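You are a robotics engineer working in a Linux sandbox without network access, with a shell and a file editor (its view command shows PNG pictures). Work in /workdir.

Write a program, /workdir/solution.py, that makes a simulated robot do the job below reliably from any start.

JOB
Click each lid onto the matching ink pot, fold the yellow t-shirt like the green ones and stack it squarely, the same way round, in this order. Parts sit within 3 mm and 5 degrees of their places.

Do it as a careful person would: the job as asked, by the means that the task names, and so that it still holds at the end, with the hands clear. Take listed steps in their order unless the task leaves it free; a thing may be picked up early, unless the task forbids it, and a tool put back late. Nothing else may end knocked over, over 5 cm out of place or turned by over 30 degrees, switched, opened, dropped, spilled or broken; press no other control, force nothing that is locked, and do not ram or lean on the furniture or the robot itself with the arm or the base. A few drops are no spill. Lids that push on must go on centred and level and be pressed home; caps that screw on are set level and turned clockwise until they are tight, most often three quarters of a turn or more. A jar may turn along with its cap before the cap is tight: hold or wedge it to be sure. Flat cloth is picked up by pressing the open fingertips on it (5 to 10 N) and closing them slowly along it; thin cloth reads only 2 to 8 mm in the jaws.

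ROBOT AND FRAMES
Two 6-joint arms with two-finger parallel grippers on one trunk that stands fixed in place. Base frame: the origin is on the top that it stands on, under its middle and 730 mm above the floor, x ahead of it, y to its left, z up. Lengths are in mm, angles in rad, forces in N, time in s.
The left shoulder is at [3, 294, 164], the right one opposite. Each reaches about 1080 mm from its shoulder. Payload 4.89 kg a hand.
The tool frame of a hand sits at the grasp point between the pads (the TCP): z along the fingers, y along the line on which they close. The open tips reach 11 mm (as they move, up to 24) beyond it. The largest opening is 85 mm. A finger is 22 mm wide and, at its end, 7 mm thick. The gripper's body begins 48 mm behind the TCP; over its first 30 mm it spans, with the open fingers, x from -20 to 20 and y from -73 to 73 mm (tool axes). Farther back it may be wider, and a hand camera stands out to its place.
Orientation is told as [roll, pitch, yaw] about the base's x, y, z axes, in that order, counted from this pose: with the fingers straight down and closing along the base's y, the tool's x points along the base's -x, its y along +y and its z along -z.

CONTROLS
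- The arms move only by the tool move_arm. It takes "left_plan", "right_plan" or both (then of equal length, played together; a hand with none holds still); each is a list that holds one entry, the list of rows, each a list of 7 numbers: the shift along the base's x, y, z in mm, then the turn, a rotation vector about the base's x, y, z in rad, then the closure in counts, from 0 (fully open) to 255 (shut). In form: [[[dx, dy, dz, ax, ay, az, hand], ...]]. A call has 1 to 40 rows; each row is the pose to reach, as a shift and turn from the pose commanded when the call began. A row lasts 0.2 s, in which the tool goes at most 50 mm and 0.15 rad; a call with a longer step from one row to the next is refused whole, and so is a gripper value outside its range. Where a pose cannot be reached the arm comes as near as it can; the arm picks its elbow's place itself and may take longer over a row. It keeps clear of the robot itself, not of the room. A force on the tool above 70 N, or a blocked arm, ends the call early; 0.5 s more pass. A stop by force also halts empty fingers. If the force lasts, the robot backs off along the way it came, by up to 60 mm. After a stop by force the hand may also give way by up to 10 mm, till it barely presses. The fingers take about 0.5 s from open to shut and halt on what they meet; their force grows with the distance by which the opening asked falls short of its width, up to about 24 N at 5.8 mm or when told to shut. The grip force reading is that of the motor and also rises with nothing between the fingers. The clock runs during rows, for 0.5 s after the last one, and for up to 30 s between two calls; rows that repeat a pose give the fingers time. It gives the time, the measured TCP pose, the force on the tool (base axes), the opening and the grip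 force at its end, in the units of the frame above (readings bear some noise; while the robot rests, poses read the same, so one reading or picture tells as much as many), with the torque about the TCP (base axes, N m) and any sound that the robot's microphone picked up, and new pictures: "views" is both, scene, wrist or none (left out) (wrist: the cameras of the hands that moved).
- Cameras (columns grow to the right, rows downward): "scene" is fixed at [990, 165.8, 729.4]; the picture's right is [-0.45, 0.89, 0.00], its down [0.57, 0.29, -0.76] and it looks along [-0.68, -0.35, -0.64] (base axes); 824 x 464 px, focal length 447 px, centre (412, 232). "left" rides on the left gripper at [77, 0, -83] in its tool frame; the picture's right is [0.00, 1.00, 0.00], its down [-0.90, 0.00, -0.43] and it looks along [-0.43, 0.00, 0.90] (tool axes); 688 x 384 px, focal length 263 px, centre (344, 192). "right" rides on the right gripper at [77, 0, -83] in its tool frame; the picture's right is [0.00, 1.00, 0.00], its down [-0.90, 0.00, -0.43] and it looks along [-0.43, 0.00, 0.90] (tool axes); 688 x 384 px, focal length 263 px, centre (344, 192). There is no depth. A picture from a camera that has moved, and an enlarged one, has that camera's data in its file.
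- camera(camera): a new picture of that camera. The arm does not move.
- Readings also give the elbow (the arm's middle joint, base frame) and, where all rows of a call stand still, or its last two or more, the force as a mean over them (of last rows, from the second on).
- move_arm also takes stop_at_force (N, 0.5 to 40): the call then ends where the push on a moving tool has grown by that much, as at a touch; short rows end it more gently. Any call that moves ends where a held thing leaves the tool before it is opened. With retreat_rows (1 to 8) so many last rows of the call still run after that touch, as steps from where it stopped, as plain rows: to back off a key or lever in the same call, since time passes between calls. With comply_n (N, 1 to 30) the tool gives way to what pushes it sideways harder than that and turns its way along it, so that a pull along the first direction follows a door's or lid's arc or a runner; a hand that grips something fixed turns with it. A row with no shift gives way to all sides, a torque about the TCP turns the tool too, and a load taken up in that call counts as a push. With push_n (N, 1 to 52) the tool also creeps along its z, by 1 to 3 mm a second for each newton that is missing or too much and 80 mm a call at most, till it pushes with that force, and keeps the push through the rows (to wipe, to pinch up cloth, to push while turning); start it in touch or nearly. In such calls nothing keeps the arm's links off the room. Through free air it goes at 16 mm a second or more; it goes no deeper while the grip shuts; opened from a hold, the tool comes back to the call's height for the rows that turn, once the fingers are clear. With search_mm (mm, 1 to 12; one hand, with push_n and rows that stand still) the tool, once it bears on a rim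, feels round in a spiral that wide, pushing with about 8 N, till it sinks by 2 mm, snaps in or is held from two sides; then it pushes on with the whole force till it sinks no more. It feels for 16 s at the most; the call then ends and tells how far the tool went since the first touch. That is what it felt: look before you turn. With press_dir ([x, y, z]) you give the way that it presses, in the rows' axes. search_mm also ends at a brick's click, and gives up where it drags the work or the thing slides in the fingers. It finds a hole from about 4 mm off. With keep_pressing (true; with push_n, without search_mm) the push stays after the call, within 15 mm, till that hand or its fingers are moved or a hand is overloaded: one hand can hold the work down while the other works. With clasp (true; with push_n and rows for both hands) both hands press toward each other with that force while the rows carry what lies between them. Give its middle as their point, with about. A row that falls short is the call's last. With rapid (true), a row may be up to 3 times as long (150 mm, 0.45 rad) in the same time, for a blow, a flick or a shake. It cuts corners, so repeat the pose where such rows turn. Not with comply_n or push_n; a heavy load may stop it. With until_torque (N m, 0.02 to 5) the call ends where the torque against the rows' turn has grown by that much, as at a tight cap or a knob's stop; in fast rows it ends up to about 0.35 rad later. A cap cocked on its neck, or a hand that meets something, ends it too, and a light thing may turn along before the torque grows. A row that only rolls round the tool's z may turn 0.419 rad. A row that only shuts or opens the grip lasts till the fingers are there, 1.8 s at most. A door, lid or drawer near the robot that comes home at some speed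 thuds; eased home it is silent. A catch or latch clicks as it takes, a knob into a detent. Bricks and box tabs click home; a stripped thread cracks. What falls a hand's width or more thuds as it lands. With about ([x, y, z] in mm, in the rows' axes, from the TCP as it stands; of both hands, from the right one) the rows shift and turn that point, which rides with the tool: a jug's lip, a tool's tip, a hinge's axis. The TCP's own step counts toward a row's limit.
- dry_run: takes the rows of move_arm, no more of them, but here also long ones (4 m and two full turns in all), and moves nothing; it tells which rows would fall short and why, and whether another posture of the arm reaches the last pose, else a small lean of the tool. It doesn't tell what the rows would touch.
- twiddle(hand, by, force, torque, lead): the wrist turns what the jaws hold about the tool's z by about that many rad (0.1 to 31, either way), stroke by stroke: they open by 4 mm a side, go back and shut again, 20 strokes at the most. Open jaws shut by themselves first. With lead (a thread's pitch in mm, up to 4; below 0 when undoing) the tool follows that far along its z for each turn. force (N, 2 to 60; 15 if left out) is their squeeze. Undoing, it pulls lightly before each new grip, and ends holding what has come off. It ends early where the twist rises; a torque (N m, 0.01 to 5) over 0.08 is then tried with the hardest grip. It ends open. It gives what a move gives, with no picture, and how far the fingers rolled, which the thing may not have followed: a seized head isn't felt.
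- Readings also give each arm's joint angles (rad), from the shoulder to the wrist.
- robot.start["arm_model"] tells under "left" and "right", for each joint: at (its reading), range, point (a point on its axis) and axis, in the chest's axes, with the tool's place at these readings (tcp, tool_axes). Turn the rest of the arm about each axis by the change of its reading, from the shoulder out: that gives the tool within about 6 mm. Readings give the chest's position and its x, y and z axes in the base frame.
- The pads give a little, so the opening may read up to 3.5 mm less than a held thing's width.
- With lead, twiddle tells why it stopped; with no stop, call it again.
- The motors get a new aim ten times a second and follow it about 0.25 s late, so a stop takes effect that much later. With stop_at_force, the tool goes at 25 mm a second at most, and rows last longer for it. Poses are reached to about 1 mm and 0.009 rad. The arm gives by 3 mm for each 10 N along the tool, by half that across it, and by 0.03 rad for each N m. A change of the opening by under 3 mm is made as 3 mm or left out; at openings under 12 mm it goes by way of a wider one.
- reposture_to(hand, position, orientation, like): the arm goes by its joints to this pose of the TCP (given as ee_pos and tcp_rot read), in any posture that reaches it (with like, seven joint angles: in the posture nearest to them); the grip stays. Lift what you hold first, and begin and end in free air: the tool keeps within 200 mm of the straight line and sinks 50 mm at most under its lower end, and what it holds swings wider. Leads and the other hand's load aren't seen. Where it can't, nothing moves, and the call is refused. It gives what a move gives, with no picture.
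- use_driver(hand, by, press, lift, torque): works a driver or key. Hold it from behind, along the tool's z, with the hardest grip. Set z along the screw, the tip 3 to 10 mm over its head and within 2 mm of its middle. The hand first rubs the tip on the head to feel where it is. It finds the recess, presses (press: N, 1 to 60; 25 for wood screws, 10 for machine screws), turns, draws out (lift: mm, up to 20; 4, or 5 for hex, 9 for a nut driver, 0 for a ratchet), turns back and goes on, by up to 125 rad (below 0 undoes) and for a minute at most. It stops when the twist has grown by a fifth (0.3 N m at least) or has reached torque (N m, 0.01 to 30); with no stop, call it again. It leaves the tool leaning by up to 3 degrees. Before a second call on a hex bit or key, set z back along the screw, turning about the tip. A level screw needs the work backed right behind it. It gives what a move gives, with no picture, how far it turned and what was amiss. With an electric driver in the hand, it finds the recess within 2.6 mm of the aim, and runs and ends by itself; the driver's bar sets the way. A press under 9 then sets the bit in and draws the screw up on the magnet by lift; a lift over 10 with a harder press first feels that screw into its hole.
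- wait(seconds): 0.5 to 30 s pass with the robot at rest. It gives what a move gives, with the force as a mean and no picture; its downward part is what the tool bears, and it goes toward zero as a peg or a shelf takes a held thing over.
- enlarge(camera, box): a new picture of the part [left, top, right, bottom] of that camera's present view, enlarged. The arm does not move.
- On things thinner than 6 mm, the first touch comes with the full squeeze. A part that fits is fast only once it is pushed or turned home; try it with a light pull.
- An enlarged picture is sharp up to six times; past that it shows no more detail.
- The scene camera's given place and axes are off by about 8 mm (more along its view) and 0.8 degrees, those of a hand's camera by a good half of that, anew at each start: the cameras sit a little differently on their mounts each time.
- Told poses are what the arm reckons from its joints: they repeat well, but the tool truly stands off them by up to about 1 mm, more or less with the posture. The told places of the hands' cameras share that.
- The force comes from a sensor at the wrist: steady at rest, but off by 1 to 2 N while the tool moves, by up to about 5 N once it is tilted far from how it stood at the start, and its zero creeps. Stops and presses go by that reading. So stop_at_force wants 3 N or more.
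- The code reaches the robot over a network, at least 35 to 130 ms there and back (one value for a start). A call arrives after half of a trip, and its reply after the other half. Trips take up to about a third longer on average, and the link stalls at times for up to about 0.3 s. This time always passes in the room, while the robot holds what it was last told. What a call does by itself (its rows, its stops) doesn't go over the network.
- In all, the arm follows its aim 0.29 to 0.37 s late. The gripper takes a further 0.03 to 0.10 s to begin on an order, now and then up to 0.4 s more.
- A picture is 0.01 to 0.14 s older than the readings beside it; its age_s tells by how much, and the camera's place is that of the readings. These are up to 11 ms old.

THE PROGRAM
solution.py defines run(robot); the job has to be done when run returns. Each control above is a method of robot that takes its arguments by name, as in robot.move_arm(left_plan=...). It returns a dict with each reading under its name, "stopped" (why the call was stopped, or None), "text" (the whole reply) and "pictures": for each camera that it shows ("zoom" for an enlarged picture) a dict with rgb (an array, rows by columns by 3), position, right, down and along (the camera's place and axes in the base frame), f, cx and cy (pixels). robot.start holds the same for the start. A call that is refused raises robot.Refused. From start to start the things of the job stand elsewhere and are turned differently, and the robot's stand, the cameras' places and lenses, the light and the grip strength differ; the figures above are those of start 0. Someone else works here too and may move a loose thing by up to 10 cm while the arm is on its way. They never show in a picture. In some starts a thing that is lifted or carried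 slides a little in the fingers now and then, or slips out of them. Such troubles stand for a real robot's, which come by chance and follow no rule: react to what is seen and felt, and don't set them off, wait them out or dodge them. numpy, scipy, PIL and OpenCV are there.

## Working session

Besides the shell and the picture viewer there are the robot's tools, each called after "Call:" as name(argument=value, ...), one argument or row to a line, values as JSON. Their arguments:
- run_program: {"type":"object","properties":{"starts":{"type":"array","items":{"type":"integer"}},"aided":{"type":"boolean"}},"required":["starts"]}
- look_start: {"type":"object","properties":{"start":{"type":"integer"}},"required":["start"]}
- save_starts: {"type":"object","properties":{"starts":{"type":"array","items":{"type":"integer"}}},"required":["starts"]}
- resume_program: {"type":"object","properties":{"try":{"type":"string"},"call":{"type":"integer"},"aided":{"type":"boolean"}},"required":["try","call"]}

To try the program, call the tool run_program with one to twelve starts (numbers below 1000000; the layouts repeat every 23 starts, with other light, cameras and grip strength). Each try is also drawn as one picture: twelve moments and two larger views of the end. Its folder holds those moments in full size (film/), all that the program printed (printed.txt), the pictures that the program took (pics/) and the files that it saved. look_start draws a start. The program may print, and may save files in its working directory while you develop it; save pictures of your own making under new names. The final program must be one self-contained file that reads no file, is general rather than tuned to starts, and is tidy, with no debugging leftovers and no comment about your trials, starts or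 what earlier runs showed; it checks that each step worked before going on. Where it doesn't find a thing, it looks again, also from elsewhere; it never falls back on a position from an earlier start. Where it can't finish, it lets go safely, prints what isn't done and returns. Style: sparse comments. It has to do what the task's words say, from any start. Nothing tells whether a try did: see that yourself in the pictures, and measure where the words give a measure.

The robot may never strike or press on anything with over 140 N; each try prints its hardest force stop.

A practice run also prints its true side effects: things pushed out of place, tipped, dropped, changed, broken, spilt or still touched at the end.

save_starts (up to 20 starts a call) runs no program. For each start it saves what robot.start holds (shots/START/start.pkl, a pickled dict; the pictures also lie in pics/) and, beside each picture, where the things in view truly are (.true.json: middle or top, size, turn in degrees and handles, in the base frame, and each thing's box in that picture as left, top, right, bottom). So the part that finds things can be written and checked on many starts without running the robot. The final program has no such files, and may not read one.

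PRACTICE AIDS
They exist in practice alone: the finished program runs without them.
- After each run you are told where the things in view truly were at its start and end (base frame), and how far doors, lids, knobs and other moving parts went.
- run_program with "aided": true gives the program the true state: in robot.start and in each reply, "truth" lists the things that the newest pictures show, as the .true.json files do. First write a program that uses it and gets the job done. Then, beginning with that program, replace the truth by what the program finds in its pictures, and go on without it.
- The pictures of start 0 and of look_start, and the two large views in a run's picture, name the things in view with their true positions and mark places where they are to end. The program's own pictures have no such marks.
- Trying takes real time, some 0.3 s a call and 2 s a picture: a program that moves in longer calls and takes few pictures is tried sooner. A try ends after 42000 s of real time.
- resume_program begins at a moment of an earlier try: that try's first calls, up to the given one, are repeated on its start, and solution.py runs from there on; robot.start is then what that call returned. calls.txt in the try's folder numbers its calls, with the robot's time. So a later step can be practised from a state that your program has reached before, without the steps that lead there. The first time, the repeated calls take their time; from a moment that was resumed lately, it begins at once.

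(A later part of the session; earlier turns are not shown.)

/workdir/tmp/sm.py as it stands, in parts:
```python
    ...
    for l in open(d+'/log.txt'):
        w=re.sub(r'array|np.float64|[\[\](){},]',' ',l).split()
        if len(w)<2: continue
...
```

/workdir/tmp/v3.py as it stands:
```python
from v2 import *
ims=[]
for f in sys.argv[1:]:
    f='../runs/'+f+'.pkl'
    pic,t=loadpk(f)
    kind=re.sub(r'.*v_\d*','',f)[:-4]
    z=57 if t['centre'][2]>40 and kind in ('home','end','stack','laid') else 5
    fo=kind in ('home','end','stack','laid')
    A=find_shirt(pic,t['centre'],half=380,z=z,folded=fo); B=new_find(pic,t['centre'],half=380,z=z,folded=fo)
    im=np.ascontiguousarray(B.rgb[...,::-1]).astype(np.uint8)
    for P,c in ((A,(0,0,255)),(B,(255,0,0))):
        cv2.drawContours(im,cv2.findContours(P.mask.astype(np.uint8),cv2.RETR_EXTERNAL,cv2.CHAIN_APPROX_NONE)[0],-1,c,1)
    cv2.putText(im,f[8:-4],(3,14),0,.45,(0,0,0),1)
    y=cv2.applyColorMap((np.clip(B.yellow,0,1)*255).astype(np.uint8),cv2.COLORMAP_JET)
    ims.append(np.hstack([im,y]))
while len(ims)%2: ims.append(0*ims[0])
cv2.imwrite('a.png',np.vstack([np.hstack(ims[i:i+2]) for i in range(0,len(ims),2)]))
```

```bash
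cd /workdir && cat src/e_hands.py; cat src/f_shirt.py
```

```text
# ---------------------------------------------------------------- handling cloth
# A stop on a hand's way is (x, y, z, facing, tilt): where the fingertips are, the direction along which they close,
# and how far the fingers point back against that direction.
# A style is (flip, pitch at the pinch, pitch afterwards, share of the tilt that is made).

LEANS = (0, -0.3, 0.3, -0.6, 0.6, -0.85, 0.85)
STYLES = np.array([(flip, a, b, share) for flip in (0, 1) for a in LEANS for b in LEANS for share in (1, 0.5, 0, -0.5)
                   if abs(a - b) < 0.7])


def stop(point, z, facing, tilt=0.0):
    return np.array([point[0], point[1], z, facing, tilt], float)


def arc(start, end, facing, rise, z, tilt):
    """The stops that take an edge over a crease."""
    return np.array([stop(start + (end - start) * (1 - np.cos(np.pi * u)) / 2, rise * np.sin(np.pi * u) + z * u,
                          facing, tilt * u) for u in np.linspace(0, 1, 7)])


def along(stops, steps):
    return np.stack([np.interp(steps, np.arange(len(stops)), column) for column in np.transpose(stops)], 1)


def cloth_poses(stops, flip, pitch, share):
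    """Tool poses for stops; a pitch above zero points the fingers to the right of the facing."""
    stops = np.asarray(stops, float)
    facing, tilt, pitch, flip = np.broadcast_arrays(stops[..., 3], stops[..., 4] * share, pitch, flip)
    euler = np.stack([-pitch, -tilt, facing - np.pi / 2], -1).reshape(-1, 3)
    r = Rotation.from_euler("yxz", euler).as_matrix().reshape(facing.shape + (3, 3)) @ DOWN
    corner = np.clip(pitch / 0.3, -1, 1)[..., None] * 6 * r[..., 0]
    p = stops[..., :3] - TIP_SHUT * r[..., 2] - corner + 5 * np.abs(np.sin(pitch))[..., None] * Z
    return p, r * np.where(flip[..., None, None] > 0, [-1.0, -1.0, 1.0], 1.0)


def tip_reach(width):
    return np.sqrt(57 ** 2 - (width / 2 - 6) ** 2) - 32.4


def jaw_shift(r, facing, width, sweep):
    """How an open hand stands off so that its lower tip keeps its height and, with sweep, one tip its place."""
    shorter = (TIP_SHUT - tip_reach(width)) * r[:, 2]
    ahead = width / 2 * r[:, 1] * np.sign(r[:, 1] @ level(facing))
    return at(shorter - sweep * ahead, shorter[2] + abs(ahead[2]))


def style_costs(hand, stops, inward, strict, stiff, things):
    """For each style, the joint angles along a way that begins with a pinch, and what it costs."""
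    steps = np.arange(0, len(stops) - 0.9, 0.5)
    pitch = STYLES[:, 1:2] + (STYLES[:, 2:3] - STYLES[:, 1:2]) * np.clip((steps - 1) / min(3, len(stops) - 3), 0, 1)
    share = 1 + (STYLES[:, 3:] - 1) * np.clip(steps - 1, 0, 1)
    q = joints(hand, *cloth_poses(along(stops, steps), STYLES[:, :1], pitch, share))
    wish = 4 * STYLES[:, 1] ** 2 + 2 * (STYLES[:, 2] - inward) ** 2 + strict * (1 - STYLES[:, 3]) ** 2
    wish += stiff * (STYLES[:, 2] - STYLES[:, 1]) ** 2
    cost = np.full(len(STYLES), np.inf)
    fit = (np.nan_to_num(np.abs(np.diff(q, axis=1)).max((1, 2)), nan=9) < 2.2) & (wish < 12)
    fit &= (np.minimum(q - LIMITS[0], LIMITS[1] - q) > -0.02).all((1, 2))
    if fit.any():
        rows = q[fit].reshape(-1, 6)
        spare = np.minimum(room(hand, rows), gaps(part(limbs(hand, rows)[2], slice(4, -1)), things).min((1, 2)) - 4)
        spare = spare.reshape(fit.sum(), -1).min(1)
        cost[fit] = np.where(spare > -4, (np.maximum(20 - spare, 0) / 12) ** 2, np.inf)
    return q, cost + wish


def tips_cost(way, opening, sweep, things):
    """What it costs that the fingertips come near some things: open at the pinch, on their way and as they leave."""
    jaws = way[0, :3] + np.outer(np.array([-1, 1]) - sweep, level(way[0, 3])) * opening / 2
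    points = np.vstack([jaws, way[:, :3], way[-1, :3] + 50 * np.sign(way[-1, 4]) * level(way[-1, 3]) + 8 * Z]) + 12 * Z
    spare = gaps((points[:-1], points[1:], np.full(len(points) - 1, 12.0)), things).min()
    return (min(spare, 0) / 3) ** 2 if spare > -9 else np.inf


class Pinch:
    """One or both hands on the cloth, from the choice of their postures to letting go."""

    def __init__(self, arms, ways, things, opening=38.0, sweep=1.0, inward=0.0, strict=2.0, stiff=0.0, styles=36):
        self.arms, self.ways, self.hands = arms, {h: np.array(way) for h, way in ways.items()}, list(ways)
        self.opening, self.sweep = opening, sweep
        self.cost, self.style, self.parking, self.now, self.gone, self.trail = np.inf, {}, None, {}, 0, []
        found = {}
        for hand, way in self.ways.items():
            near = tips_cost(way, opening, sweep, things)
            if np.isinf(near):
                return
            toward = self.ways.get(OTHER[hand], way)[-1, :2] - way[-1, :2]
            above = way[0] + [*(-sweep * opening / 2 * level(way[0, 3])[:2]), 80, 0, 0]
            after = way[-1] + [*(48 * np.sign(way[-1, 4]) * level(way[-1, 3])[:2]), 80, 0, 0]
            side = np.sign(toward @ level(way[-1, 3] - np.pi / 2)[:2])
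            q, cost = style_costs(hand, np.vstack([above, way, after]), inward * side, strict, stiff, things)
            for angles in (angles for which, angles in arms.refused if which == hand):
                cost = cost + 5 * np.exp(-(np.nan_to_num(norm(q - angles), nan=9).min(1) / 0.25) ** 2)
            cost = cost + near + 0.05 * np.nan_to_num(np.abs(q[:, 0] - arms.angles(hand)).sum(1))
            found[hand] = [(cost[k], k, q[k]) for k in np.argsort(cost)[:styles] if np.isfinite(cost[k])]
            if not found[hand]:
                return
        hand, other = self.hands[0], OTHER[self.hands[0]]
        partners = found.get(other, [(0, None, arms.angles(other))] + [(0.4, a, parked(a)) for a in PARKING])
        first = [(cost, k, part(limbs(hand, q)[2], slice(1, None))) for cost, k, q in found[hand]]
        second = [(cost, k, limbs(other, q)[2]) for cost, k, q in partners]
        for (a, k, body), (b, j, beside) in sorted(product(first, second), key=lambda ab: ab[0][0] + ab[1][0]):
            if a + b >= self.cost:
                break
            spare = gaps(body, beside).min() - 24
            cost = a + b + (max(20 - spare, 0) / 12) ** 2
            if spare > -4 and cost < self.cost:
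                self.cost, self.style = cost, {hand: STYLES[k]}
                if other in ways:
                    self.style[other] = STYLES[j]
                else:
                    self.parking = j

    def poses(self, hand, stops, gone):
        flip, pitch, later, share = self.style[hand]
        pitch = pitch + (later - pitch) * np.clip(gone / min(3, len(self.ways[hand]) - 1), 0, 1)
        return cloth_poses(stops, flip, pitch, 1 + (share - 1) * np.clip(gone, 0, 1))

    def opened(self, hand, width):
        p, r = self.poses(hand, self.ways[hand][0], 0)
        return p + jaw_shift(r, self.ways[hand][0, 3], width, self.sweep), r, counts(width)

    def approach(self):
        """Brings the open hands over their places; true if the arms can go the whole way from there."""
        arms = self.arms
        low = {h: self.opened(h, self.opening) for h in self.hands}
        above = {h: (p + 75 * Z, r, grip) for h, (p, r, grip) in low.items()}
        if self.parking is not None:
            spot, axes, _ = limbs(OTHER[self.hands[0]], parked(self.parking))
            above[OTHER[self.hands[0]]] = (spot[0], axes[0], None)
        if not arms.travel_both(above):
            return False
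        steps = np.arange(0, len(self.ways[self.hands[0]]) - 0.9, 0.5)
        return arms.possible({h: [low[h], *((*pose, 255.0) for pose in zip(*self.poses(h, along(way, steps), steps)))]
                              for h, way in self.ways.items()})

    def take(self, push=7.0, depth=8.0):
        """Presses the open fingertips on the cloth and shuts them along it; true if every hand holds some."""
        arms = self.arms
        widths = np.r_[self.opening, np.linspace(self.opening, 0, int(np.ceil(self.opening / 11)) + 1), 0]
        rows = {h: [self.opened(h, width) for width in widths] for h in self.hands}
        self.now = {h: self.ways[h][0] for h in self.hands}
        if arms.follow(arms.route({h: [(rows[h][0][0] + (depth + z) * Z,) for z in (18, 0)] for h in self.hands}, 30)):
            grips = [counts(self.opening)] + [grip for *_, grip in rows[self.hands[0]]]
            paths = {h: [(p + depth * Z, r, grip) for (p, r, _), grip in zip(path, grips)] for h, path in rows.items()}
            arms.follow(paths, push_n=push, press_dir=[0.0, 0.0, -1.0])
        say('pinch', {h: (self.style[h], self.tips(h), arms.width(h)) for h in self.hands}, odd(arms.last))  # dev
        return self.holding()

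    def holders(self):
        return [h for h in self.hands if 1.0 < self.arms.width(h) < 30 and self.arms.grip[h] > 250]

    def holding(self):
        return self.holders() == self.hands

    def play(self, ways, step, ramp=3, onward=1, finish=False, **options):
        """Goes through stops, easing in and out; with finish, also after one of the hands has lost the cloth."""
        arms = self.arms
        ways = {h: np.vstack([self.now[h], ways[h]]) for h in self.hands}
        count = len(ways[self.hands[0]])
        fine = np.linspace(0, count - 1, 8 * count - 7)
        legs = []
        for hand, way in ways.items():
            p, r = self.poses(hand, along(way, fine), self.gone + onward * fine)
            legs += [norm(np.diff(p, axis=0)) / step, norm(rotvec(r[1:] @ r[:-1].transpose(0, 2, 1))) / 0.135]
        clock = np.r_[0, np.cumsum(np.max(legs, 0) + 1e-6)]
        n = 1
        while (pace := np.minimum(np.minimum(np.arange(n) + 1, n - np.arange(n)) / ramp, 1)).sum() < clock[-1]:
            n += 1
        steps = np.interp(np.cumsum(pace) / pace.sum() * clock[-1], clock, fine)
        poses = {h: self.poses(h, along(way, steps), self.gone + onward * steps) for h, way in ways.items()}
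        row = 0
        for _ in self.hands:
            rows = {h: [(*pose, 255.0) for pose in zip(p[row:], r[row:])] for h, (p, r) in poses.items()}
            lead = arms.route({h: [path[0]] for h, path in rows.items()})
            done = arms.follow({h: lead[h] + path[1:] for h, path in rows.items()}, **options)
            say('move', done, {h: (self.tips(h), arms.width(h), arms.force(h)) for h in self.hands}, odd(arms.last))  # dev
            row = n - 1 if done else int(np.argmin(sum(norm(p - arms.pos(h)) for h, (p, _) in poses.items())))
            if not (finish and "left the tool" in arms.last["text"] and self.holders()):
                break
        self.trail += [{h: (p[k], r[k], 255.0) for h, (p, r) in poses.items()} for k in range(row + 1)]
        self.gone += onward * (count - 1)
        self.now = {h: along(way, steps)[row] for h, way in ways.items()}
        return done and self.holding()

    def move(self, step, until=None, **options):
        """Goes on through the planned stops; true if the cloth is still held."""
        return self.play({h: way[self.gone + 1:until and until + 1] for h, way in self.ways.items()}, step, **options)

    def apart(self, stops, hand):
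        d = stops[hand] - stops[OTHER[hand]]
        return d * [1, 1, 0, 0, 0] / norm(d[..., :2])[..., None]

    def stretch(self, most):
        """Draws the hands apart till the cloth is taut, to some width at most; gives the width."""
        spare = (most - norm((self.now["left"] - self.now["right"])[:2])) / 2
        if spare > 2:
            self.play({h: [self.now[h] + spare * self.apart(self.now, h)] for h in HANDS}, 5, 1, 0, stop_at_force=3.5)
        return norm(self.tips("left") - self.tips("right"))

    def widen(self, width):
        """Sets how far apart the hands are at the stops still to come."""
        extra = (width - norm((self.ways["left"] - self.ways["right"])[:, :2]))[:, None] / 2
        self.ways = {h: way + extra * self.apart(self.ways, h) for h, way in self.ways.items()}

    def undo(self):
        """Goes back the way it came, and lets go there."""
        arms = self.arms
        if self.trail and self.holders():
            if arms.follow(arms.route({h: [rows[h] for rows in self.trail[::-1]] for h in self.hands})):
                self.now = {h: way[0] * [1, 1, 1, 1, 0] for h, way in self.ways.items()}
        self.release()

    def tips(self, hand):
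        p, r = self.arms.pose(hand)
        flip, _, pitch, _ = self.style[hand]
        return p + TIP_SHUT * r[:, 2] + (1 - 2 * flip) * np.clip(pitch / 0.3, -1, 1) * 6 * r[:, 0]

    def release(self, opening=26.0, floor=0.0):
        """Opens, and draws the lower finger out from under the cloth."""
        arms, ways = self.arms, {}
        for hand, (*_, facing, tilt) in self.now.items():
            p, r = arms.aim[hand]
            low = (p + TIP_SHUT * r[:, 2])[2] - (opening / 2 + 7) * abs(r[2, 1]) - 11 * abs(r[2, 0])
            p = p + max(0.0, floor + 2 - low) * Z
            away = 40 * np.sign(tilt) * bool(self.trail) * level(facing)
            ways[hand] = [(p, r, counts(opening)), (p, r), (p + away + 6 * Z, r), (p + away + 70 * Z, r)]
        if ways:
            arms.follow(arms.route(ways, 25))
        self.now = {}


def pinch(arms, things, *ways, **options):
    """The better way to share one or two ways between the hands."""
    orders = [(h,) for h in HANDS] if len(ways) == 1 else [HANDS, HANDS[::-1]]
    choices = [Pinch(arms, dict(zip(order, ways)), things, **options) for order in orders]
    return min(choices, key=lambda choice: choice.cost)


# ---------------------------------------------------------------- the shirt's ways

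HALF, FOLD = 90.0, 230.0  # how far the creases lie from the shirt's middle line and from its neck
CUFF_SPAN = 447.0
BITE, INSET = 34.0, 17.0  # how far from the end and from the side a corner is pinched
SCOOP = -0.03


def lay_ways(picks, facing, end, angle, over, hang, span, skews=(0, 0), short=0.0):
    """Two hands' stops that lift the cloth by two points and draw it out over the table toward an end.

    With over, the hands go on across where the cloth lay. With short, they come down so much sooner and steeper."""
    d, middle = level(angle), at(np.mean(picks, 0), 0)
    later = facing + wrap(angle + np.pi * (not over) - facing)
    apart = min(norm(picks[0] - picks[1]) / 2, span / 2 - 40)
    run = hang + 55 - short
    drawn = ((0, hang + 30, 0.3), (35, hang - 5, 0.3), (110, hang - 55, 0.3), (hang - 75, 145, 0.3), (run, 12, 0.6))
    ways = []
    for pick, skew in zip(picks, skews):
        side, sign = np.sign((pick - middle) @ level(facing + np.pi / 2)), 1 if over else -1
        first, across = side * level(facing + np.pi / 2), side * level(later + np.pi / 2)
        mid = (facing + later) / 2
        ways.append([
            stop(pick, pick[2], facing + skew),
            stop((pick + middle + apart * first) / 2, 0.45 * hang, facing + skew / 2),
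            stop((middle + end - run * d) / 2 + side * apart * level(mid + np.pi / 2), hang + 20, mid, 0.15 * sign),
            stop(end - run * d + apart * across, hang + 30, later, 0.3 * sign),
            *(stop(end + (s - run) * d + span / 2 * across, z, later, tilt * sign) for s, z, tilt in drawn)])
    return ways


def steered(picks, lie, goal, distance):
    """Where a left and a right point go when the shirt is drawn so far toward its hem and a little onto a goal."""
    middle, half = picks.mean(0) + distance * lie.down, (picks[0] - picks[1]) / 2
    aside = np.clip(lie.local(middle)[0] - goal.local(middle)[0], -abs(distance) / 4, abs(distance) / 4)
    most = 0.4 * abs(distance) / norm(half)
    swing = np.clip(wrap(heading(goal.left) - heading(half)), -most, most)
    return middle + aside * goal.left + np.outer([1, -1], turn(swing * Z) @ half)


def drag_ways(picks, ends, inward, lift=16.0):
    """Stops that draw the cloth over the table by an edge."""
    return [[stop(pick + u * (end - pick), z, heading(inward), tilt)
             for u, z, tilt in ((0, 0, SCOOP), (0.12, lift, -0.2), (0.8, lift, -0.4), (1, 8, -0.6))]
            for pick, end in zip(picks, ends)]


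def sleeve_ways(lie, cuffs):
    """Stops that draw both sleeves out flat."""
    ways = []
    for s in (1, -1):
        facing, down = heading(-s * lie.left), min(CUFF[1], lie.local(cuffs[s])[1] + 15)
        start, end = (p - 28 * s * lie.left + 10 * lie.down for p in (cuffs[s], lie.spot(s * CUFF[0], down)))
        ways.append([stop(start, 0, facing), stop(start, 12, facing, -0.15), stop(end, 8, facing, -0.45)])
    return ways


def side_way(pick, inward, distance, z, skew):
    """Stops that fold a point of one side in."""
    way = arc(pick, pick + distance * inward, heading(inward), 0.37 * distance + 7, z, 0.6)
    way[:, 3] += np.linspace(skew, 0.6 * skew, len(way))
    way[0, 4] = SCOOP
    return way


def half_ways(lie, corners, slide, scoop):
    """Stops that take the strip by the hem's corners, draw it on by some mm, and bring the hem to the shoulders."""
    half, ways = (corners[1][0] - corners[-1][0]) / 2, []
    for s, (across, down) in corners.items():
        pick = lie.spot(across - s * INSET, down - 32)
        end = lie.spot(4 + s * (half - INSET), 2 * FOLD + 10 + 4 * s - down + slide)
        way = arc(pick + slide * lie.down, end, lie.angle + np.pi, 135, 26, 0.6)
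        ways.append([stop(pick, 0, way[0, 3], scoop), *[way[0] + [0, 0, 14, 0, 0]] * (slide > 0), *way[1:]])
    return ways


def stack_ways(lie, corners, goal, top):
    """Stops that lift the folded shirt by its fold and draw it over the pile, with its neck onto a goal."""
    sign = 1 if lie.down @ goal.down < 0 else -1
    floor, hang, facing = top * (sign < 0), (corners[1][1] + corners[-1][1]) / 2 - 3, lie.angle + np.pi
    later = facing + wrap(goal.angle - facing, np.pi)
    drawn = ((hang + 48, hang + top + 10, 0), (hang + 48, hang - 10, 0.1), (hang + 25, hang - 30, 0.15),
             (hang - 15, hang + top - 90, 0.25), (0.45 * hang, top + 75, 0.45), (20, top + 26, 0.6), (0, top + 13, 0.6))
    ways = []
    for s, (across, down) in corners.items():
        pick, end = lie.spot(across - INSET * s, down - BITE), goal.spot(sign * (INSET * s - across), down - BITE + 9)
        ways.append([stop(pick, floor, facing), stop(pick - 0.25 * hang * lie.down, 0.62 * hang + floor, facing),
                     stop(pick - 0.6 * hang * lie.down, hang + top + 10, facing),
                     *(stop(end - back * goal.down, z, later, sign * tilt) for back, z, tilt in drawn)])
    return ways


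class Table:
    """Where cloth may lie: on and behind the mat, clear of the pile, the pots and the robot."""

    def __init__(self, mat, pots):
        middle, angle, self.length, self.width = mat
        angle += np.pi / 2 if level(angle + np.pi / 2) @ (middle - BASES["right"] / 2) > 0 else -np.pi / 2
        self.axes, self.front = Lie(middle, angle), self.width / 2
        self.pots, self.pile = np.array(pots).reshape(-1, 3), None

    def things(self, shift=0.0):
        """The pots and the pile, this perhaps shifted, as capsules."""
        pile, z = self.pile, self.pile.top / 2
        across = np.linspace(-1, 1, 5) * (pile.width / 2 - z + 5)
        ends = [np.vstack([pile.lie.spot(across, 0 * across + s * (pile.length / 2 - z + 7)) + shift + z * Z,
                           self.pots * [1, 1, 0] + (21 + s) * Z]) for s in (1, -1)]
        return *ends, np.r_[[z] * 5, [25.0] * len(self.pots)]

    def hold(self, tip, outward, inset):
        """Where fingers can go down on a tip of the cloth, at the height of what bears it there; None if nowhere."""
        for point in tip - np.arange(inset, 50, 4)[:, None] * outward:
            beside = self.pile.distance(point)
            if (abs(beside) > 28 and self.axes.local(point)[1] < self.front - 15
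                    and all(norm((point - pot)[:2]) > 62 for pot in self.pots)):
                return at(point, self.pile.top * (beside < 0))
        return None

    def clearance(self, points):
        across, ahead = self.axes.local(points)
        spare = [self.front - 8 - ahead, ahead + self.width / 2 + 260,
                 self.length / 2 + 35 - across, self.length / 2 + 60 + across,
                 self.pile.distance(points) - 20, norm(points[..., :2]) - 75]
        spare += [norm((points - base)[..., :2]) - 100 for base in BASES.values()]
        spare += [norm((points - pot)[..., :2]) - 50 for pot in self.pots]
        return np.min(spare, 0)

    def places(self, shape, grips, turns):
        """Lies in which a shape is clear and both arms are likely to reach some points, the best first."""
        offsets = np.stack(np.meshgrid(np.arange(-160, 181, 10.0), np.arange(-260, 121, 10.0)), -1).reshape(-1, 2)
        middles = self.axes.spot(*offsets.T)
        found = []
        for angle in self.axes.angle + np.array(turns):
            lie = Lie(-shape[:, 1].mean() * level(angle), angle)
            spare = self.clearance(middles[:, None] + lie.spot(*shape.T)).min(1)
            points = (middles[:, None] + lie.spot(*grips.T))[..., :2]
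            reach = np.stack([norm(points - base[:2]) for base in BASES.values()] + [norm(points) + 60])
            cost = (np.maximum(20 - spare, 0) / 18) ** 2 + ((np.maximum(360 - reach, 0) / 110) ** 2).sum(0).max(1)
            cost += ((np.maximum(reach[:2] - 780, 0) / 160) ** 2).sum(0).max(1)
            cost[spare < -2] = np.inf
            for _ in range(3):
                k = cost.argmin()
                if np.isfinite(cost[k]):
                    found.append((cost[k], Lie(middles[k] + lie.neck, angle)))
                cost[norm(middles - middles[k]) < 45] = np.inf
        return sorted(found, key=lambda place: place[0])

    def within_reach(self, tip, outward, middle):
        """A free spot that both hands reach, to which a short drag draws a tip out of a heap."""
        spots = self.axes.spot(*np.mgrid[-400:400:10.0, -400:300:10.0].reshape(2, -1))
        reach = [norm((spots - base)[:, :2]) for base in BASES.values()]
        excess = np.max([np.max(reach, 0) - 880, 310 - np.min(reach, 0),
                         60 - self.clearance(spots), 290 - norm(spots - middle)], 0)
        return spots[np.argmin(norm(spots - tip - 60 * outward) + 5 * np.maximum(excess, 0))]

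    def ahead(self, shirt):
        """How far a shirt may still be drawn toward the table's far edge."""
        return self.front - 15 - self.axes.local(shirt.outline)[1].max()

    def brink(self, lie, beyond):
        """Where the middle line of some axes passes the table's edge by so many mm."""
        return lie.spot(0, (self.front + beyond - self.axes.local(lie.neck)[1]) / (lie.down @ self.axes.down))


def both_sides(points):
    points = along(np.array(points, float), np.arange(0, len(points) - 0.9, 1 / 3))
    return np.vstack([points, points * [-1, 1]])
```

```bash
cd /workdir/tmp && cat v2.py | head -40; python v3.py 058_start279/v_07spread 058_start279/v_08side 058_start279/v_09side 058_start279/v_10side 058_start217/v_16end 058_start217/v_19home
```

```text
from c4 import *
import sys,re
def new_find(pic, middle, half=480, z=5.0, folded=False):
    grid, rgb, (r, g, b), seen = from_above(pic, middle, half, z)
    glare = np.minimum(0.56 + (rgb @ [0, 1, -0.78] - 116) / 70, 0.9)
    plain = np.maximum(g - b - 1.2 * np.maximum(np.abs(r - g - 0.11) - 0.04, 0), glare - 4 * np.maximum(np.abs(r - g) - 0.05, 0))
    yellow = np.where(rgb[..., 0] > 246, glare, plain) * seen
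    broad = cv2.GaussianBlur(np.clip(yellow, 0.25, 1), None, 9)
    seed = np.unravel_index(broad.argmax(), broad.shape)
    if broad[seed] < 0.5:
        return None
    level_=np.median(yellow[broad > 0.85 * broad[seed]])
    mask = yellow > 0.66 * level_
    mask = blob(cv2.morphologyEx(mask.astype(np.uint8), cv2.MORPH_CLOSE, np.ones((3, 3))), seed)
    if folded:
        disc = cv2.getStructuringElement(cv2.MORPH_ELLIPSE, (41, 41))
        mask = blob(cv2.morphologyEx(mask.astype(np.uint8), cv2.MORPH_CLOSE, disc), seed)
    P= Patch(mask, grid, rgb, seen) if mask.sum() * CELL ** 2 > 12000 else None
    if P:
        P.level=level_; P.yellow=yellow
        sens=[]
        for f in (0.56,0.76):
            m = blob(cv2.morphologyEx((yellow > f * level_).astype(np.uint8), cv2.MORPH_CLOSE, np.ones((3, 3))), seed)
            if folded: m = blob(cv2.morphologyEx(m.astype(np.uint8), cv2.MORPH_CLOSE, disc), seed)
            d=np.abs(P.depths[m^mask]); sens.append(d.max() if d.size else 0)
        P.sens=sens
    return P
if __name__=='__main__':
  out=[]
  for f in sorted(glob.glob('../runs/0[2-5]*_start*/v_*.pkl'))[int(sys.argv[1])::2]:
    try: pic,t=loadpk(f)
    except Exception as e: continue
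    if not t: continue
    kind=re.sub(r'.*v_\d*','',f)[:-4]
    if kind in('hang','halfway','carry') or 'pile' in kind: continue
    z=57 if t['centre'][2]>40 and kind in ('home','end','stack','laid') else 5
    fo=kind in ('home','end','stack','laid')
    A=find_shirt(pic,t['centre'],z=z,folded=fo); B=new_find(pic,t['centre'],z=z,folded=fo)
    if A is None or B is None: out.append((f,kind,A is None,B is None,None)); continue
    d=np.abs(A.depths[A.mask^B.mask])
```

View /workdir/tmp/a.png

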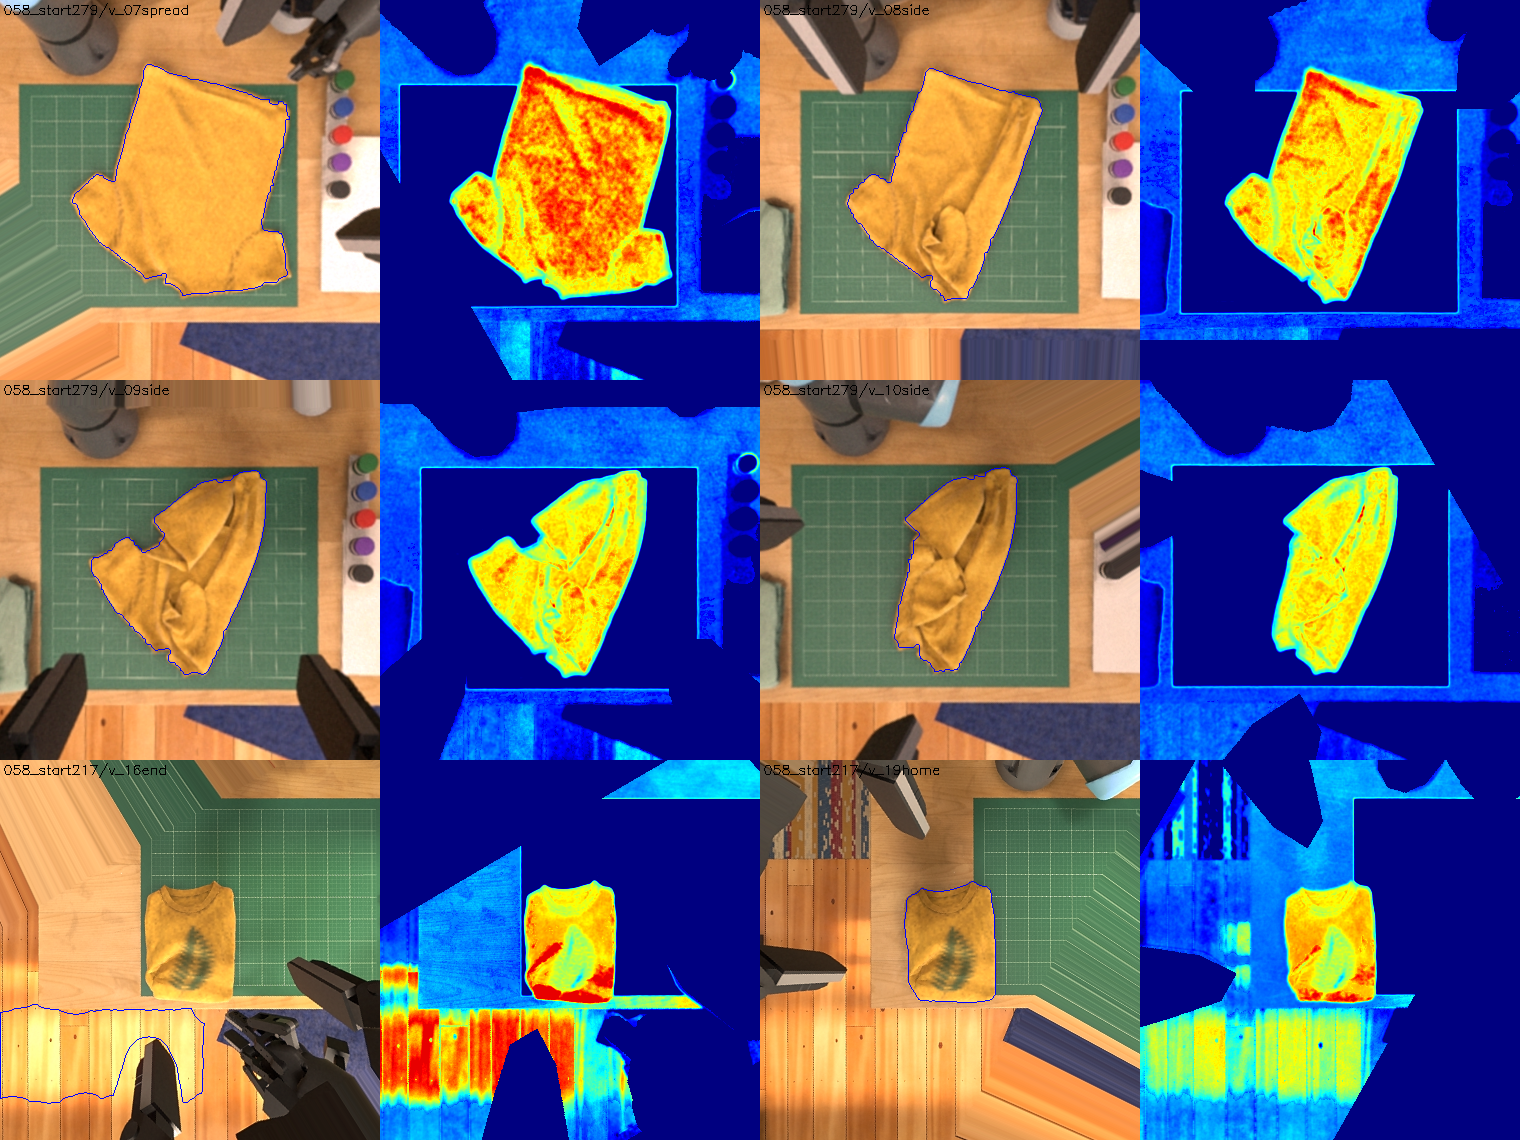

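```bash
cd /workdir && awk '{print substr($0,1,260)}' runs/058_start279/calls.txt | awk -F'[ =]+' '{print}' | sed -n '1,3p'; grep -n '' runs/058_start279/calls.txt | awk '{print substr($0,1,230)}' | awk '/ 4[6-9][0-9]\.| 5[0-4][0-9]\./' | head -40; ls runs/058_start279/film
```

```text
1 2.1 s move_arm
2 2.2 s camera
3 8.2 s move_arm
213:213 464.7 s move_arm
214:214 468.6 s move_arm
215:215 468.7 s camera
216:216 507.5 s move_arm
217:217 512.7 s move_arm
218:218 512.8 s dry_run
219:219 514.2 s move_arm
220:220 521.1 s move_arm
221:221 523.1 s move_arm
222:222 526.7 s move_arm
223:223 535.7 s move_arm
224:224 540.6 s move_arm
225:225 540.9 s camera
226:226 544.2 s move_arm
227:227 544.3 s dry_run
228:228 545.6 s move_arm
229:229 548.4 s move_arm
00_0s.png
01_54s.png
02_84s.png
03_111s.png
04_150s.png
05_203s.png
06_249s.png
07_310s.png
08_373s.png
09_508s.png
10_658s.png
11_737s.png
```

```bash
cd /workdir && sed -n 130,476p src/a_geo.py
```

```text
        elbow = np.arccos((u * u + v * v - UPPER ** 2 - FORE ** 2) / (2 * UPPER * FORE))
        shoulder = np.arctan2(u, v) - np.arctan2(FORE * np.sin(elbow), UPPER + FORE * np.cos(elbow))
        bend = 1.8 + wrap(shoulder + elbow - np.arctan2(dot(link, out), link[..., 2]) + np.pi / 2 - 1.8)
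        swing = np.arccos(np.clip(side * dot(z, across), -1, 1))
    roll = np.arctan2(dot(link, r[..., 1]), -dot(link, r[..., 0]))
    return np.stack([side * base, shoulder, elbow, bend, swing, side * roll], -1)


def limbs(hand, q):
    """For rows of joint angles: the TCP, the tool axes and the arm as capsules (ends, ends, radii)."""
    side = SIDE[hand]
    base, shoulder, elbow, bend, swing, roll = np.atleast_2d(q).T[..., None]
    out = np.concatenate([np.cos(base), side * np.sin(base), 0 * base], -1)
    n = side * np.cross(Z, out)

    def aim(angle):
        return np.sin(angle) * out + np.cos(angle) * Z

    foot = BASES[hand] + 0 * out
    knee = foot + UPPER * aim(shoulder)
    wrist = knee + FORE * aim(shoulder + elbow)
    link = aim(shoulder + elbow - bend + np.pi / 2)
    z = np.cos(swing) * n + np.sin(swing) * side * np.cross(n, link)
    x = -np.cos(roll) * link - side * np.sin(roll) * np.cross(z, link)
    y = np.cross(z, x)
    centre = wrist + OFFSET * n + WRIST * link
    p = centre + FLANGE * z
    ends = [(foot - 150 * Z, foot + 15 * Z), (foot + 40 * n, foot + 160 * n), (foot + 138 * n, knee + 138 * n),
            (knee + 20 * n, knee + 150 * n), (knee + 7 * n, wrist + 7 * n), (wrist - 10 * n, wrist + 130 * n),
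            (wrist + OFFSET * n - 15 * link, centre), (centre - 20 * z, p - 110 * z),
            (p - 35 * y - 70 * z, p + 35 * y - 70 * z), (p - 50 * x - 100 * z, p + 80 * x - 100 * z),
            (p - 50 * z, p + 5 * z)]
    first, second = (np.stack(e, 1) for e in zip(*ends))
    return p, np.stack([x, y, z], -1), (first, second, RADII)


def part(capsules, which):
    return capsules[0][..., which, :], capsules[1][..., which, :], capsules[2][which]


def gaps(first, second):
    """Distances between the surfaces of every capsule of one set and every capsule of another."""
    a, b = (e[..., :, None, :] for e in first[:2])
    c, d = (e[..., None, :, :] for e in second[:2])
    u, v, w = b - a, d - c, a - c
    uu, vv, uv, uw, vw = dot(u, u) + 1e-6, dot(v, v) + 1e-6, dot(u, v), dot(u, w), dot(v, w)
    s = np.clip((uv * vw - vv * uw) / (uu * vv - uv ** 2 + 1e-6), 0, 1)
    t = np.clip((uv * s + vw) / vv, 0, 1)
    s = np.clip((uv * t - uw) / uu, 0, 1)
    return norm(w + s[..., None] * u - t[..., None] * v) - first[2][:, None] - second[2]


def lowest(body):
    return np.minimum(body[0], body[1])[:, 3:, 2] - RADII[3:]


def room(hand, q, other=None, floor=None):
    """Spare clearance of each row of joint angles, in mm; below zero the posture is not to be used."""
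    q = np.atleast_2d(q)
    body = limbs(hand, q)[2]
    fixed = part(limbs(OTHER[hand], np.zeros(6))[2], [0])
    spare = [300 * np.minimum(q - LIMITS[0], LIMITS[1] - q),
             gaps(part(body, slice(7, None)), part(body, slice(0, 3))) - 50,
             gaps(part(body, [8, 9]), part(body, [4])) - [[42], [15]],
             gaps(part(body, [4, 5, 6]), part(body, [0, 1])) - 42,
             gaps(part(body, slice(1, None)), MAST) - MAST_ROOM,
             gaps(part(body, slice(1, None)), fixed if other is None else limbs(OTHER[hand], other)[2]) - 24]
    spare.append(lowest(body)[:, :-1] - 8 if floor is None else lowest(body) - floor)
    spare.append(UPPER * np.sin(q[:, 1]) + FORE * np.sin(q[:, 1] + q[:, 2])
                 + WRIST * np.cos(q[:, 1] + q[:, 2] - q[:, 3]) - 60)
    return np.nan_to_num(np.min([s.reshape(len(q), -1).min(1) for s in spare], 0), nan=-999.0)


def parked(angle):
    return np.array([angle, -0.35, 1.2, 0.85, np.pi / 2, 0.0])


def between(first, second, step=45.0, spin=0.14):
    """Poses along the straight way from one pose to another, without the first."""
    (p0, r0), (p1, r1) = first, second
    w = rotvec(r1 @ r0.T)
    n = int(np.ceil(max(norm(p1 - p0) / step, norm(w) / spin, 1)))
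    f = np.arange(1, n + 1)[:, None] / n
    return p0 + f * (p1 - p0), turn(f * w) @ r0


def free_way(hand, start, goal, other):
    """Poses that lead from start to goal clear of the robot and above the things on the table, or None."""
    q0, q1 = joints(hand, *start), joints(hand, *goal)
    ends = np.array([q0, q1])
    if np.isnan(q1).any():
        return None
    if np.isnan(q0).any():
        return between(start, goal)
    floor = min(lowest(limbs(hand, ends)[2]).min() - 25, 130)
    need = min(room(hand, ends, other).min() - 3, 8)

    def clear(q):
        return np.abs(np.diff(q, axis=0)).max() < 0.2 and room(hand, q, other, floor).min() >= need

    def line(a, b):
        return np.linspace(a, b, int(np.abs(b - a).max() / 0.025) + 2)

    ways = [np.vstack([q0, joints(hand, *between(start, goal, 10.0, 0.03))]), line(q0, q1)]
    q = next((w for w in ways if clear(w)), None)
    rng = np.random.default_rng(0)
    for spread in np.linspace(0.1, 0.9, 12):
        if q is not None:
            break
        middle = (q0 + q1) / 2
        via = middle + (parked(0) - middle) * rng.random((150, 1)) * [0, 1, 1, 1, 1, 0]
        via = via + rng.normal(0, spread, (150, 6))
        via = via[room(hand, via, other, floor) > need]
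        via = via[np.argsort(norm(via - q0) + norm(via - q1))][:30]
        leave = [v for v in via if clear(line(q0, v))][:8]
        enter = [v for v in via if clear(line(v, q1))][:8]
        pairs = sorted(((a, b) for a in leave for b in enter),
                       key=lambda ab: norm(ab[0] - q0) + norm(ab[1] - ab[0]) + norm(q1 - ab[1]))
        q = next((np.vstack([line(q0, a), line(a, b), line(b, q1)]) for a, b in pairs if clear(line(a, b))), None)
    if q is None:
        return None
    p, r, _ = limbs(hand, q)
    rows = [0]
    for i in range(2, len(q)):
        if norm(p[i] - p[rows[-1]]) > 47 or norm(rotvec(r[i] @ r[rows[-1]].T)) > 0.142:
            rows.append(i - 1)
    rows = rows[1:] + [len(q) - 1]
    return p[rows], r[rows]


# ---------------------------------------------------------------- moving and looking

class Arms:
    def __init__(self, robot):
        self.robot, self.last = robot, robot.start
        self.grip = {h: counts(self.width(h)) for h in HANDS}
        self.aim = {h: self.pose(h) for h in HANDS}
        self.mount = {camera: np.zeros(8) for camera in (*HANDS, "scene")}
        self.short, self.refused, self.sounds = False, [], []

    def pos(self, hand):
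        return np.array(self.last[hand + "_ee_pos"], float)

    def rot(self, hand):
        return tool(*self.last[hand + "_tcp_rot"][::-1])

    def pose(self, hand):
        return self.pos(hand), self.rot(hand)

    def angles(self, hand):
        return np.delete(self.last[hand + "_joint angles"], 2)

    def width(self, hand):
        return self.last[hand + "_grip_width"]

    def force(self, hand):
        return np.array(self.last[hand + "_force"], float)

    def heard(self, sound):
        return any(sound in line for line in self.sounds)

    def rows(self, hand, path):
        p0, r0 = self.aim[hand]
        return [[[*map(float, p - p0), *map(float, rotvec(r @ r0.T)), float(g)] for p, r, g in path]]

    def possible(self, paths):
        """Whether the arms can follow some rows from where they stand; a posture that they can't take is noted."""
        text = self.robot.dry_run(**{hand + "_plan": self.rows(hand, path) for hand, path in paths.items()})["text"]
        short = re.findall(r"(left|right) hand would fall short: row (\d+)", text)
        short and say('dry', text[:330])  # dev
        self.refused += [(hand, np.nan_to_num(joints(hand, *paths[hand][int(row) - 1][:2]))) for hand, row in short]
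        return not short

    def follow(self, paths, **options):
        """Plays one (position, axes, grip) a row for each hand named; true if all rows were played."""
        n = max(len(path) for path in paths.values())
        for first in range(0, n, 40):
            plans = {}
            for hand, path in paths.items():
                path = (list(path) + [path[-1]] * (n - len(path)))[first:first + 40]
                plans[hand + "_plan"] = self.rows(hand, path)
                *self.aim[hand], self.grip[hand] = path[-1]
            self.last = self.robot.move_arm(**plans, **options)
            self.short = "out of reach" in self.last["text"]
            self.sounds += [line for line in self.last["text"].splitlines() if line.startswith("heard")]
            ended = self.short or bool(self.last["stopped"])
            for hand in paths:
                if f"{hand} hand out of reach" in self.last["text"]:
                    self.refused.append((hand, np.nan_to_num(joints(hand, *self.aim[hand]))))
                p, r = self.pose(hand)
                force = self.force(hand)
                if ended or "push_n" in options or norm(p - self.aim[hand][0]) > 4 + 0.5 * norm(force):
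                    self.aim[hand] = (p - 0.2 * force - 0.15 * (force @ r[:, 2]) * r[:, 2], r)
            if ended:
                return False
        return True

    def route(self, goals, step=45.0, spin=0.14):
        """Rows for straight moves in step; goals maps a hand to a list of (position, axes, grip), None keeping one."""
        paths = {h: [] for h in goals}
        now = {h: (*self.aim[h], self.grip[h]) for h in goals}
        for k in range(max(len(way) for way in goals.values())):
            legs = {}
            for h, way in goals.items():
                goal = (*way[min(k, len(way) - 1)], None, None)
                legs[h] = [now[h][i] if goal[i] is None else goal[i] for i in range(3)]
            n = max(len(between(now[h][:2], legs[h][:2], step, spin)[0]) for h in goals)
            for h, (p, r, g) in legs.items():
                p0, r0, _ = now[h]
                w = rotvec(r @ r0.T)
                paths[h] += [(p0 + (p - p0) * i / n, turn(w * i / n) @ r0, g) for i in range(1, n + 1)]
                now[h] = (p, r, g)
        return paths

    def go(self, hand, *way, step=45.0, **options):
        return self.follow(self.route({hand: way}, step), **options)

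    def travel(self, hand, p, r, grip=None):
        """Goes through free air, parking the other arm where it is in the way."""
        other = OTHER[hand]
        for _ in range(3):
            way = None
            if room(hand, joints(hand, p, r), self.angles(other))[0] > -8:
                way = free_way(hand, self.aim[hand], (p, r), self.angles(other))
            if way is None:
                self.make_way(hand, joints(hand, p, r)[None])
                way = free_way(hand, self.aim[hand], (p, r), self.angles(other))
            if way is None:
                return False
            if self.follow({hand: [(*pose, self.grip[hand] if grip is None else grip) for pose in zip(*way)]}):
                return True
            if not self.short:
                return False
            self.go(hand, (self.pos(hand) + 50 * Z,))
        return False

    def travel_both(self, goals):
        """Brings the hands to their (position, axes, grip), at once where their ways stay apart."""
        if len(goals) == 2:
            ways = {h: free_way(h, self.aim[h], goal[:2], None) for h, goal in goals.items()}
            if all(way is not None for way in ways.values()):
                n = max(len(way[0]) for way in ways.values())
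                q = {h: joints(h, *way)[np.minimum(np.arange(n), len(way[0]) - 1)] for h, way in ways.items()}
                apart = gaps(limbs("left", q["left"])[2], limbs("right", q["right"])[2]).min((1, 2))
                if apart.min() > min(60, apart[0] - 5, apart[-1] - 5) and self.follow(
                        {h: [(*pose, self.grip[h] if goals[h][2] is None else goals[h][2]) for pose in zip(*way)]
                         for h, way in ways.items()}):
                    return True
        order = sorted(goals, key=lambda h: -room(h, joints(h, *goals[h][:2]), self.angles(OTHER[h]))[0])
        for hand in order * 2:
            (p, r, grip), (p0, r0) = goals[hand], self.aim[hand]
            there = norm(p0 - p) <= 3 and norm(rotvec(r0 @ r.T)) <= 0.03 and grip in (None, self.grip[hand])
            if not (there or self.travel(hand, p, r, grip)):
                return False
        return True

    def make_way(self, hand, q):
        """Parks the other arm where it leaves most room for these postures."""
        other = OTHER[hand]
        now = self.angles(other)

        def merit(angle):
            return min(room(hand, q, parked(angle)).min(), 40) - 3 * abs(angle - now[0])

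        for angle in sorted(PARKING, key=merit, reverse=True)[:3]:
            p, r, _ = limbs(other, parked(angle))
            way = free_way(other, self.aim[other], (p[0], r[0]), self.angles(hand))
            if way is not None:
                return self.follow({other: [(*pose, self.grip[other]) for pose in zip(*way)]})
        return False

    def rate(self, hand, p, r, targets=None):
        """Costs of choices, each a row of poses, with the other arm where it stands or parked.

        With targets, the hand's camera has to see the first of them from the first pose, and should see the rest."""
        q = joints(hand, p, np.broadcast_to(r, p.shape + (3,)))
        costs = np.full((1 + len(PARKING), len(q)), np.inf)
        fit = room(hand, q.reshape(-1, 6)).reshape(len(q), -1).min(1) > -6
        if not fit.any():
            return costs[0], costs[0]
        q = q[fit]
        if targets is not None:
            tcp, axes, body = limbs(hand, q[:, 0])
            ends = np.atleast_2d(targets) + 40 * Z
            sight = (*np.broadcast_arrays((tcp + axes @ CAM_AT)[:, None], ends), np.full(len(ends), 25.0))
            own = np.minimum(gaps(sight, part(body, slice(0, 6))).min(2), gaps(sight, MAST).min(2))
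        for k, other in enumerate([self.angles(OTHER[hand])] + [parked(a) for a in PARKING]):
            spare = room(hand, q.reshape(-1, 6), other).reshape(len(q), -1).min(1)
            cost = 0.4 * (k > 0)
            if targets is not None:
                clear = np.minimum(own, gaps(sight, limbs(OTHER[hand], other)[2]).min(2))
                spare = np.minimum(spare, clear[:, 0])
                cost = cost + 12 * np.clip(-clear / 25, 0, 1).mean(1)
            costs[k, fit] = np.where(spare > -6, (np.maximum(20 - spare, 0) / 12) ** 2, np.inf) + cost
        costs[:, fit] += 0.06 * np.abs(q[:, 0] - self.angles(hand)).sum(1)
        for angles in (angles for which, angles in self.refused if which == hand):
            costs[:, fit] += 5 * np.exp(-(norm(q - angles).min(1) / 0.25) ** 2)
        return costs.min(0), costs.argmin(0)

    def enter(self, hand, p, r, parking, grip=None):
        """Goes to a pose that rate() has approved, the other arm parked as it asked."""
        goals = {hand: (p, r, grip)}
        if parking:
            spot, axes, _ = limbs(OTHER[hand], parked(PARKING[parking - 1]))
            goals = {OTHER[hand]: (spot[0], axes[0], None), **goals}
        return self.travel_both(goals)

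    def view(self, target, distance, hands=HANDS, slant=0.0, side=0.0, spin=None, radius=0.0):
        """Aims a hand's camera at a target, if it can from straight above or at a slant; gives the hand or None.

        With a radius, so much around the target is kept clear of the arms and of the opened fingers."""
        tips = [tip_to(Z * np.cos(slant) + level(side) * np.sin(slant))]
        tips += [tip_to(Z * np.cos(a) + level(b) * np.sin(a))
                 for a in (0.25, 0.5, 0.75) for b in np.arange(8) * np.pi / 4]
        yaws = np.arange(12) * np.pi / 6
        r = np.array([tip @ tool(yaw, CAM_TILT - 0.15 * (radius > 0)) for tip in tips for yaw in yaws])
        back = np.repeat([tip[:, 2] for tip in tips], len(yaws), 0)
        p = target + distance * back - r @ CAM_AT
        wish = 4 * norm(back - back[0]) + (0 if spin is None else 0.7 * np.tile(np.abs(wrap(yaws - spin)), len(tips)))
        targets = [target] + [target + radius * level(a) for a in yaws if radius]
        choices = []
        for rank, hand in enumerate(hands):
            cost, parking = self.rate(hand, p[:, None], r[:, None], targets)
            cost = cost + wish + 0.5 * rank
            choices += [(cost[i], hand, i, parking[i]) for i in np.argsort(cost)[:3] if np.isfinite(cost[i])]
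        for _, hand, i, parking in sorted(choices):
            if self.enter(hand, p[i], r[i], parking, 0.0 if radius else None):
                return hand
        return None

    def picture(self, camera, box=None):
        if box is None:
            pic = self.robot.camera(camera=camera)["pictures"][camera]
        else:
            pic = self.robot.enlarge(camera=camera, box=[int(v) for v in box])["pictures"]["zoom"]
        return corrected(pic, self.mount[camera])

    def close_up(self, hand, target, half):
        """An enlarged picture of what lies within some mm of a point."""
        p, r = self.pose(hand)
        lens = {"position": p + r @ CAM_AT, "right": r[:, 1], "along": r @ [-np.sin(CAM_TILT), 0, np.cos(CAM_TILT)],
                "down": r @ [-np.cos(CAM_TILT), 0, -np.sin(CAM_TILT)], "f": 263.0, "cx": 344.0, "cy": 192.0}
        lens = corrected(lens, self.mount[hand])
        depth = max((target - lens["position"]) @ lens["along"], 50)
        size = np.clip(263 * half / depth, 32, 192) * np.array([688 / 384, 1])
        middle = np.clip(project(lens, target), size, [688, 384] - size)
        return self.picture(hand, np.round([*(middle - size), *(middle + size)]))
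```

```bash
cd /workdir/tmp && cat v14.py; cat c4.py | head -20; ls ../runs | wc -l; ls ../runs/*/v_*.pkl | wc -l; grep -h ' strip ' ../runs/05[0-8]_start*/log.txt | sed 's/np.float64//g' | python -c "
import sys,re
for l in sys.stdin:
    v=[float(x) for x in re.findall(r'-?\d+\.\d+',l)]
    print('%.0f:%.0f/%.0f'%(v[0],v[3],v[5]),end=' ')
"
```

```text
from v8 import *
import re
def cast(pic,w,g,gain=1.0):
    k=np.exp([w/2,g,-w/2])*gain
    return {**pic,'rgb':np.clip(pic['rgb']*k,0,255).astype(np.uint8)}
# starts whose own cast is near the mean
good={}
for name,pic,lie in cases():
    d=name.split('/')[0]
    if d in good: continue
    grid,rgb,(r,g,b),seen=from_above(pic,lie.neck,200,42); on=(Pile(lie).distance(grid)<-20)&seen
    if on.any(): good[d]=(np.median((r-b)[on])+.01,np.median((g-r/2-b/2)[on])-.145,pic,lie)
good={d:v for d,v in good.items() if d>'044'}
print(len(good),np.percentile([v[1] for v in good.values()],[0,5,50,95,100]))
for W,G in eval(sys.argv[1]):
    n=[0,0,0,0,0]; bad=[]
    for d,(w0,g0,pic,lie) in list(good.items())[::2]:
        w,g=W-w0,G-g0
        fit,l=find_pile(cast(pic,w,g),lie.neck+[40,40,0]); n[0]+=1; n[1]+= fit<.62 or norm(l.neck-lie.neck)>15
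        for f in sorted(glob.glob('../runs/%s/v_*.pkl'%d))[::4][:5]:
            p,t=loadpk(f)
            if not t: continue
            fo='end' in f or 'home' in f
            A=find_shirt(p,t['centre'],folded=fo); B=find_shirt(cast(p,w,g),t['centre'],folded=fo)
            if A is None: continue
            n[2]+=1; e=999 if B is None else np.abs(A.depths[A.mask^B.mask]).max(initial=0)
            if e>16: n[3]+=1; bad.append((f[8:-4],int(e),B and int(B.area-A.area)))
            if 'v_02' in f:
                a,b=find_mat(p,t['centre']),find_mat(cast(p,w,g),t['centre'])
                n[4]+= bool(a and (not b or abs(a.area-b.area)>15000))
    print(W,G,'piles %d bad %d; shirts %d bad %d; mats bad %d'%tuple(n),bad[:5],flush=True)
from c1 import *
import time
def loadpk(f):
    pic,T=pickle.load(open(f,'rb'))
    pic=corrected({a:(np.array(b) if isinstance(b,list) else b) for a,b in pic.items()},np.zeros(8))
    return pic,([x for x in (T if isinstance(T,list) else [T]) if x and 'yellow' in x['name']] or [None])[0]
def draw(P,half=170,k=2,marks=(),centre=None):
    im=np.ascontiguousarray(P.rgb[...,::-1]); im=cv2.resize(im,None,fx=k,fy=k,interpolation=cv2.INTER_CUBIC)
    px=lambda p: tuple((((np.array(p)[:2]-P.grid[0,0,:2])/CELL+.5)*k)[::-1].astype(int).tolist())
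    for p in P.outline[::3]: cv2.circle(im,px(p),0,(255,255,255),-1)
    for p,d,s in P.tips(): cv2.line(im,px(p),px(p+d*s*100),(0,0,255),1)
    for p in marks: cv2.circle(im,px(p),2,(255,0,0),-1)
    n=int(2*half/CELL*k)
    return cv2.getRectSubPix(im,(n,n),tuple(map(float,px(P.middle if centre is None else centre))))[::-1,::-1].copy()
if __name__=='__main__':
    ims=[]
    for s in (1,2,4,12,8,13,17,19):
        pic,t=loadpk('/workdir/runs/008_start%d/v0.pkl'%s); t0=time.time()
        P=find_shirt(pic,t['centre']); ims.append(draw(P,marks=t['own_corners']))
        print(s,P.area,P.middle-t['centre'],[round(x[2],2) for x in P.tips()],round(time.time()-t0,2))
294
2047
435:432/431 441:430/429 437:432/426 429:424/413 426:423/400 426:427/391 418:418/387 434:435/417 430:426/419 432:424/426 436:428/434 431:427/412 439:435/420 437:434/430 443:443/430 436:429/428 435:435/426 428:425/416 438:432/424 434:430/413 433:423/430 443:436/437 432:428/426 432:428/424 441:441/431 439:431/432 437:436/427 445:446/435 427:417/417 435:425/430 430:421/412 429:413/429 430:422/421 433:432/426 439:432/433 443:431/434 444:430/421 440:439/419 436:439/429 435:435/427 436:426/427 433:430/427 432:427/418 444:443/432 429:417/418 440:439/434 420:413/418 435:436/430 431:430/426 436:425/438 415:362/350 409:341/360 396:322/350 369:304/314 437:434/424 437:434/416 441:434/430 438:433/425 438:422/423 438:418/424 
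```

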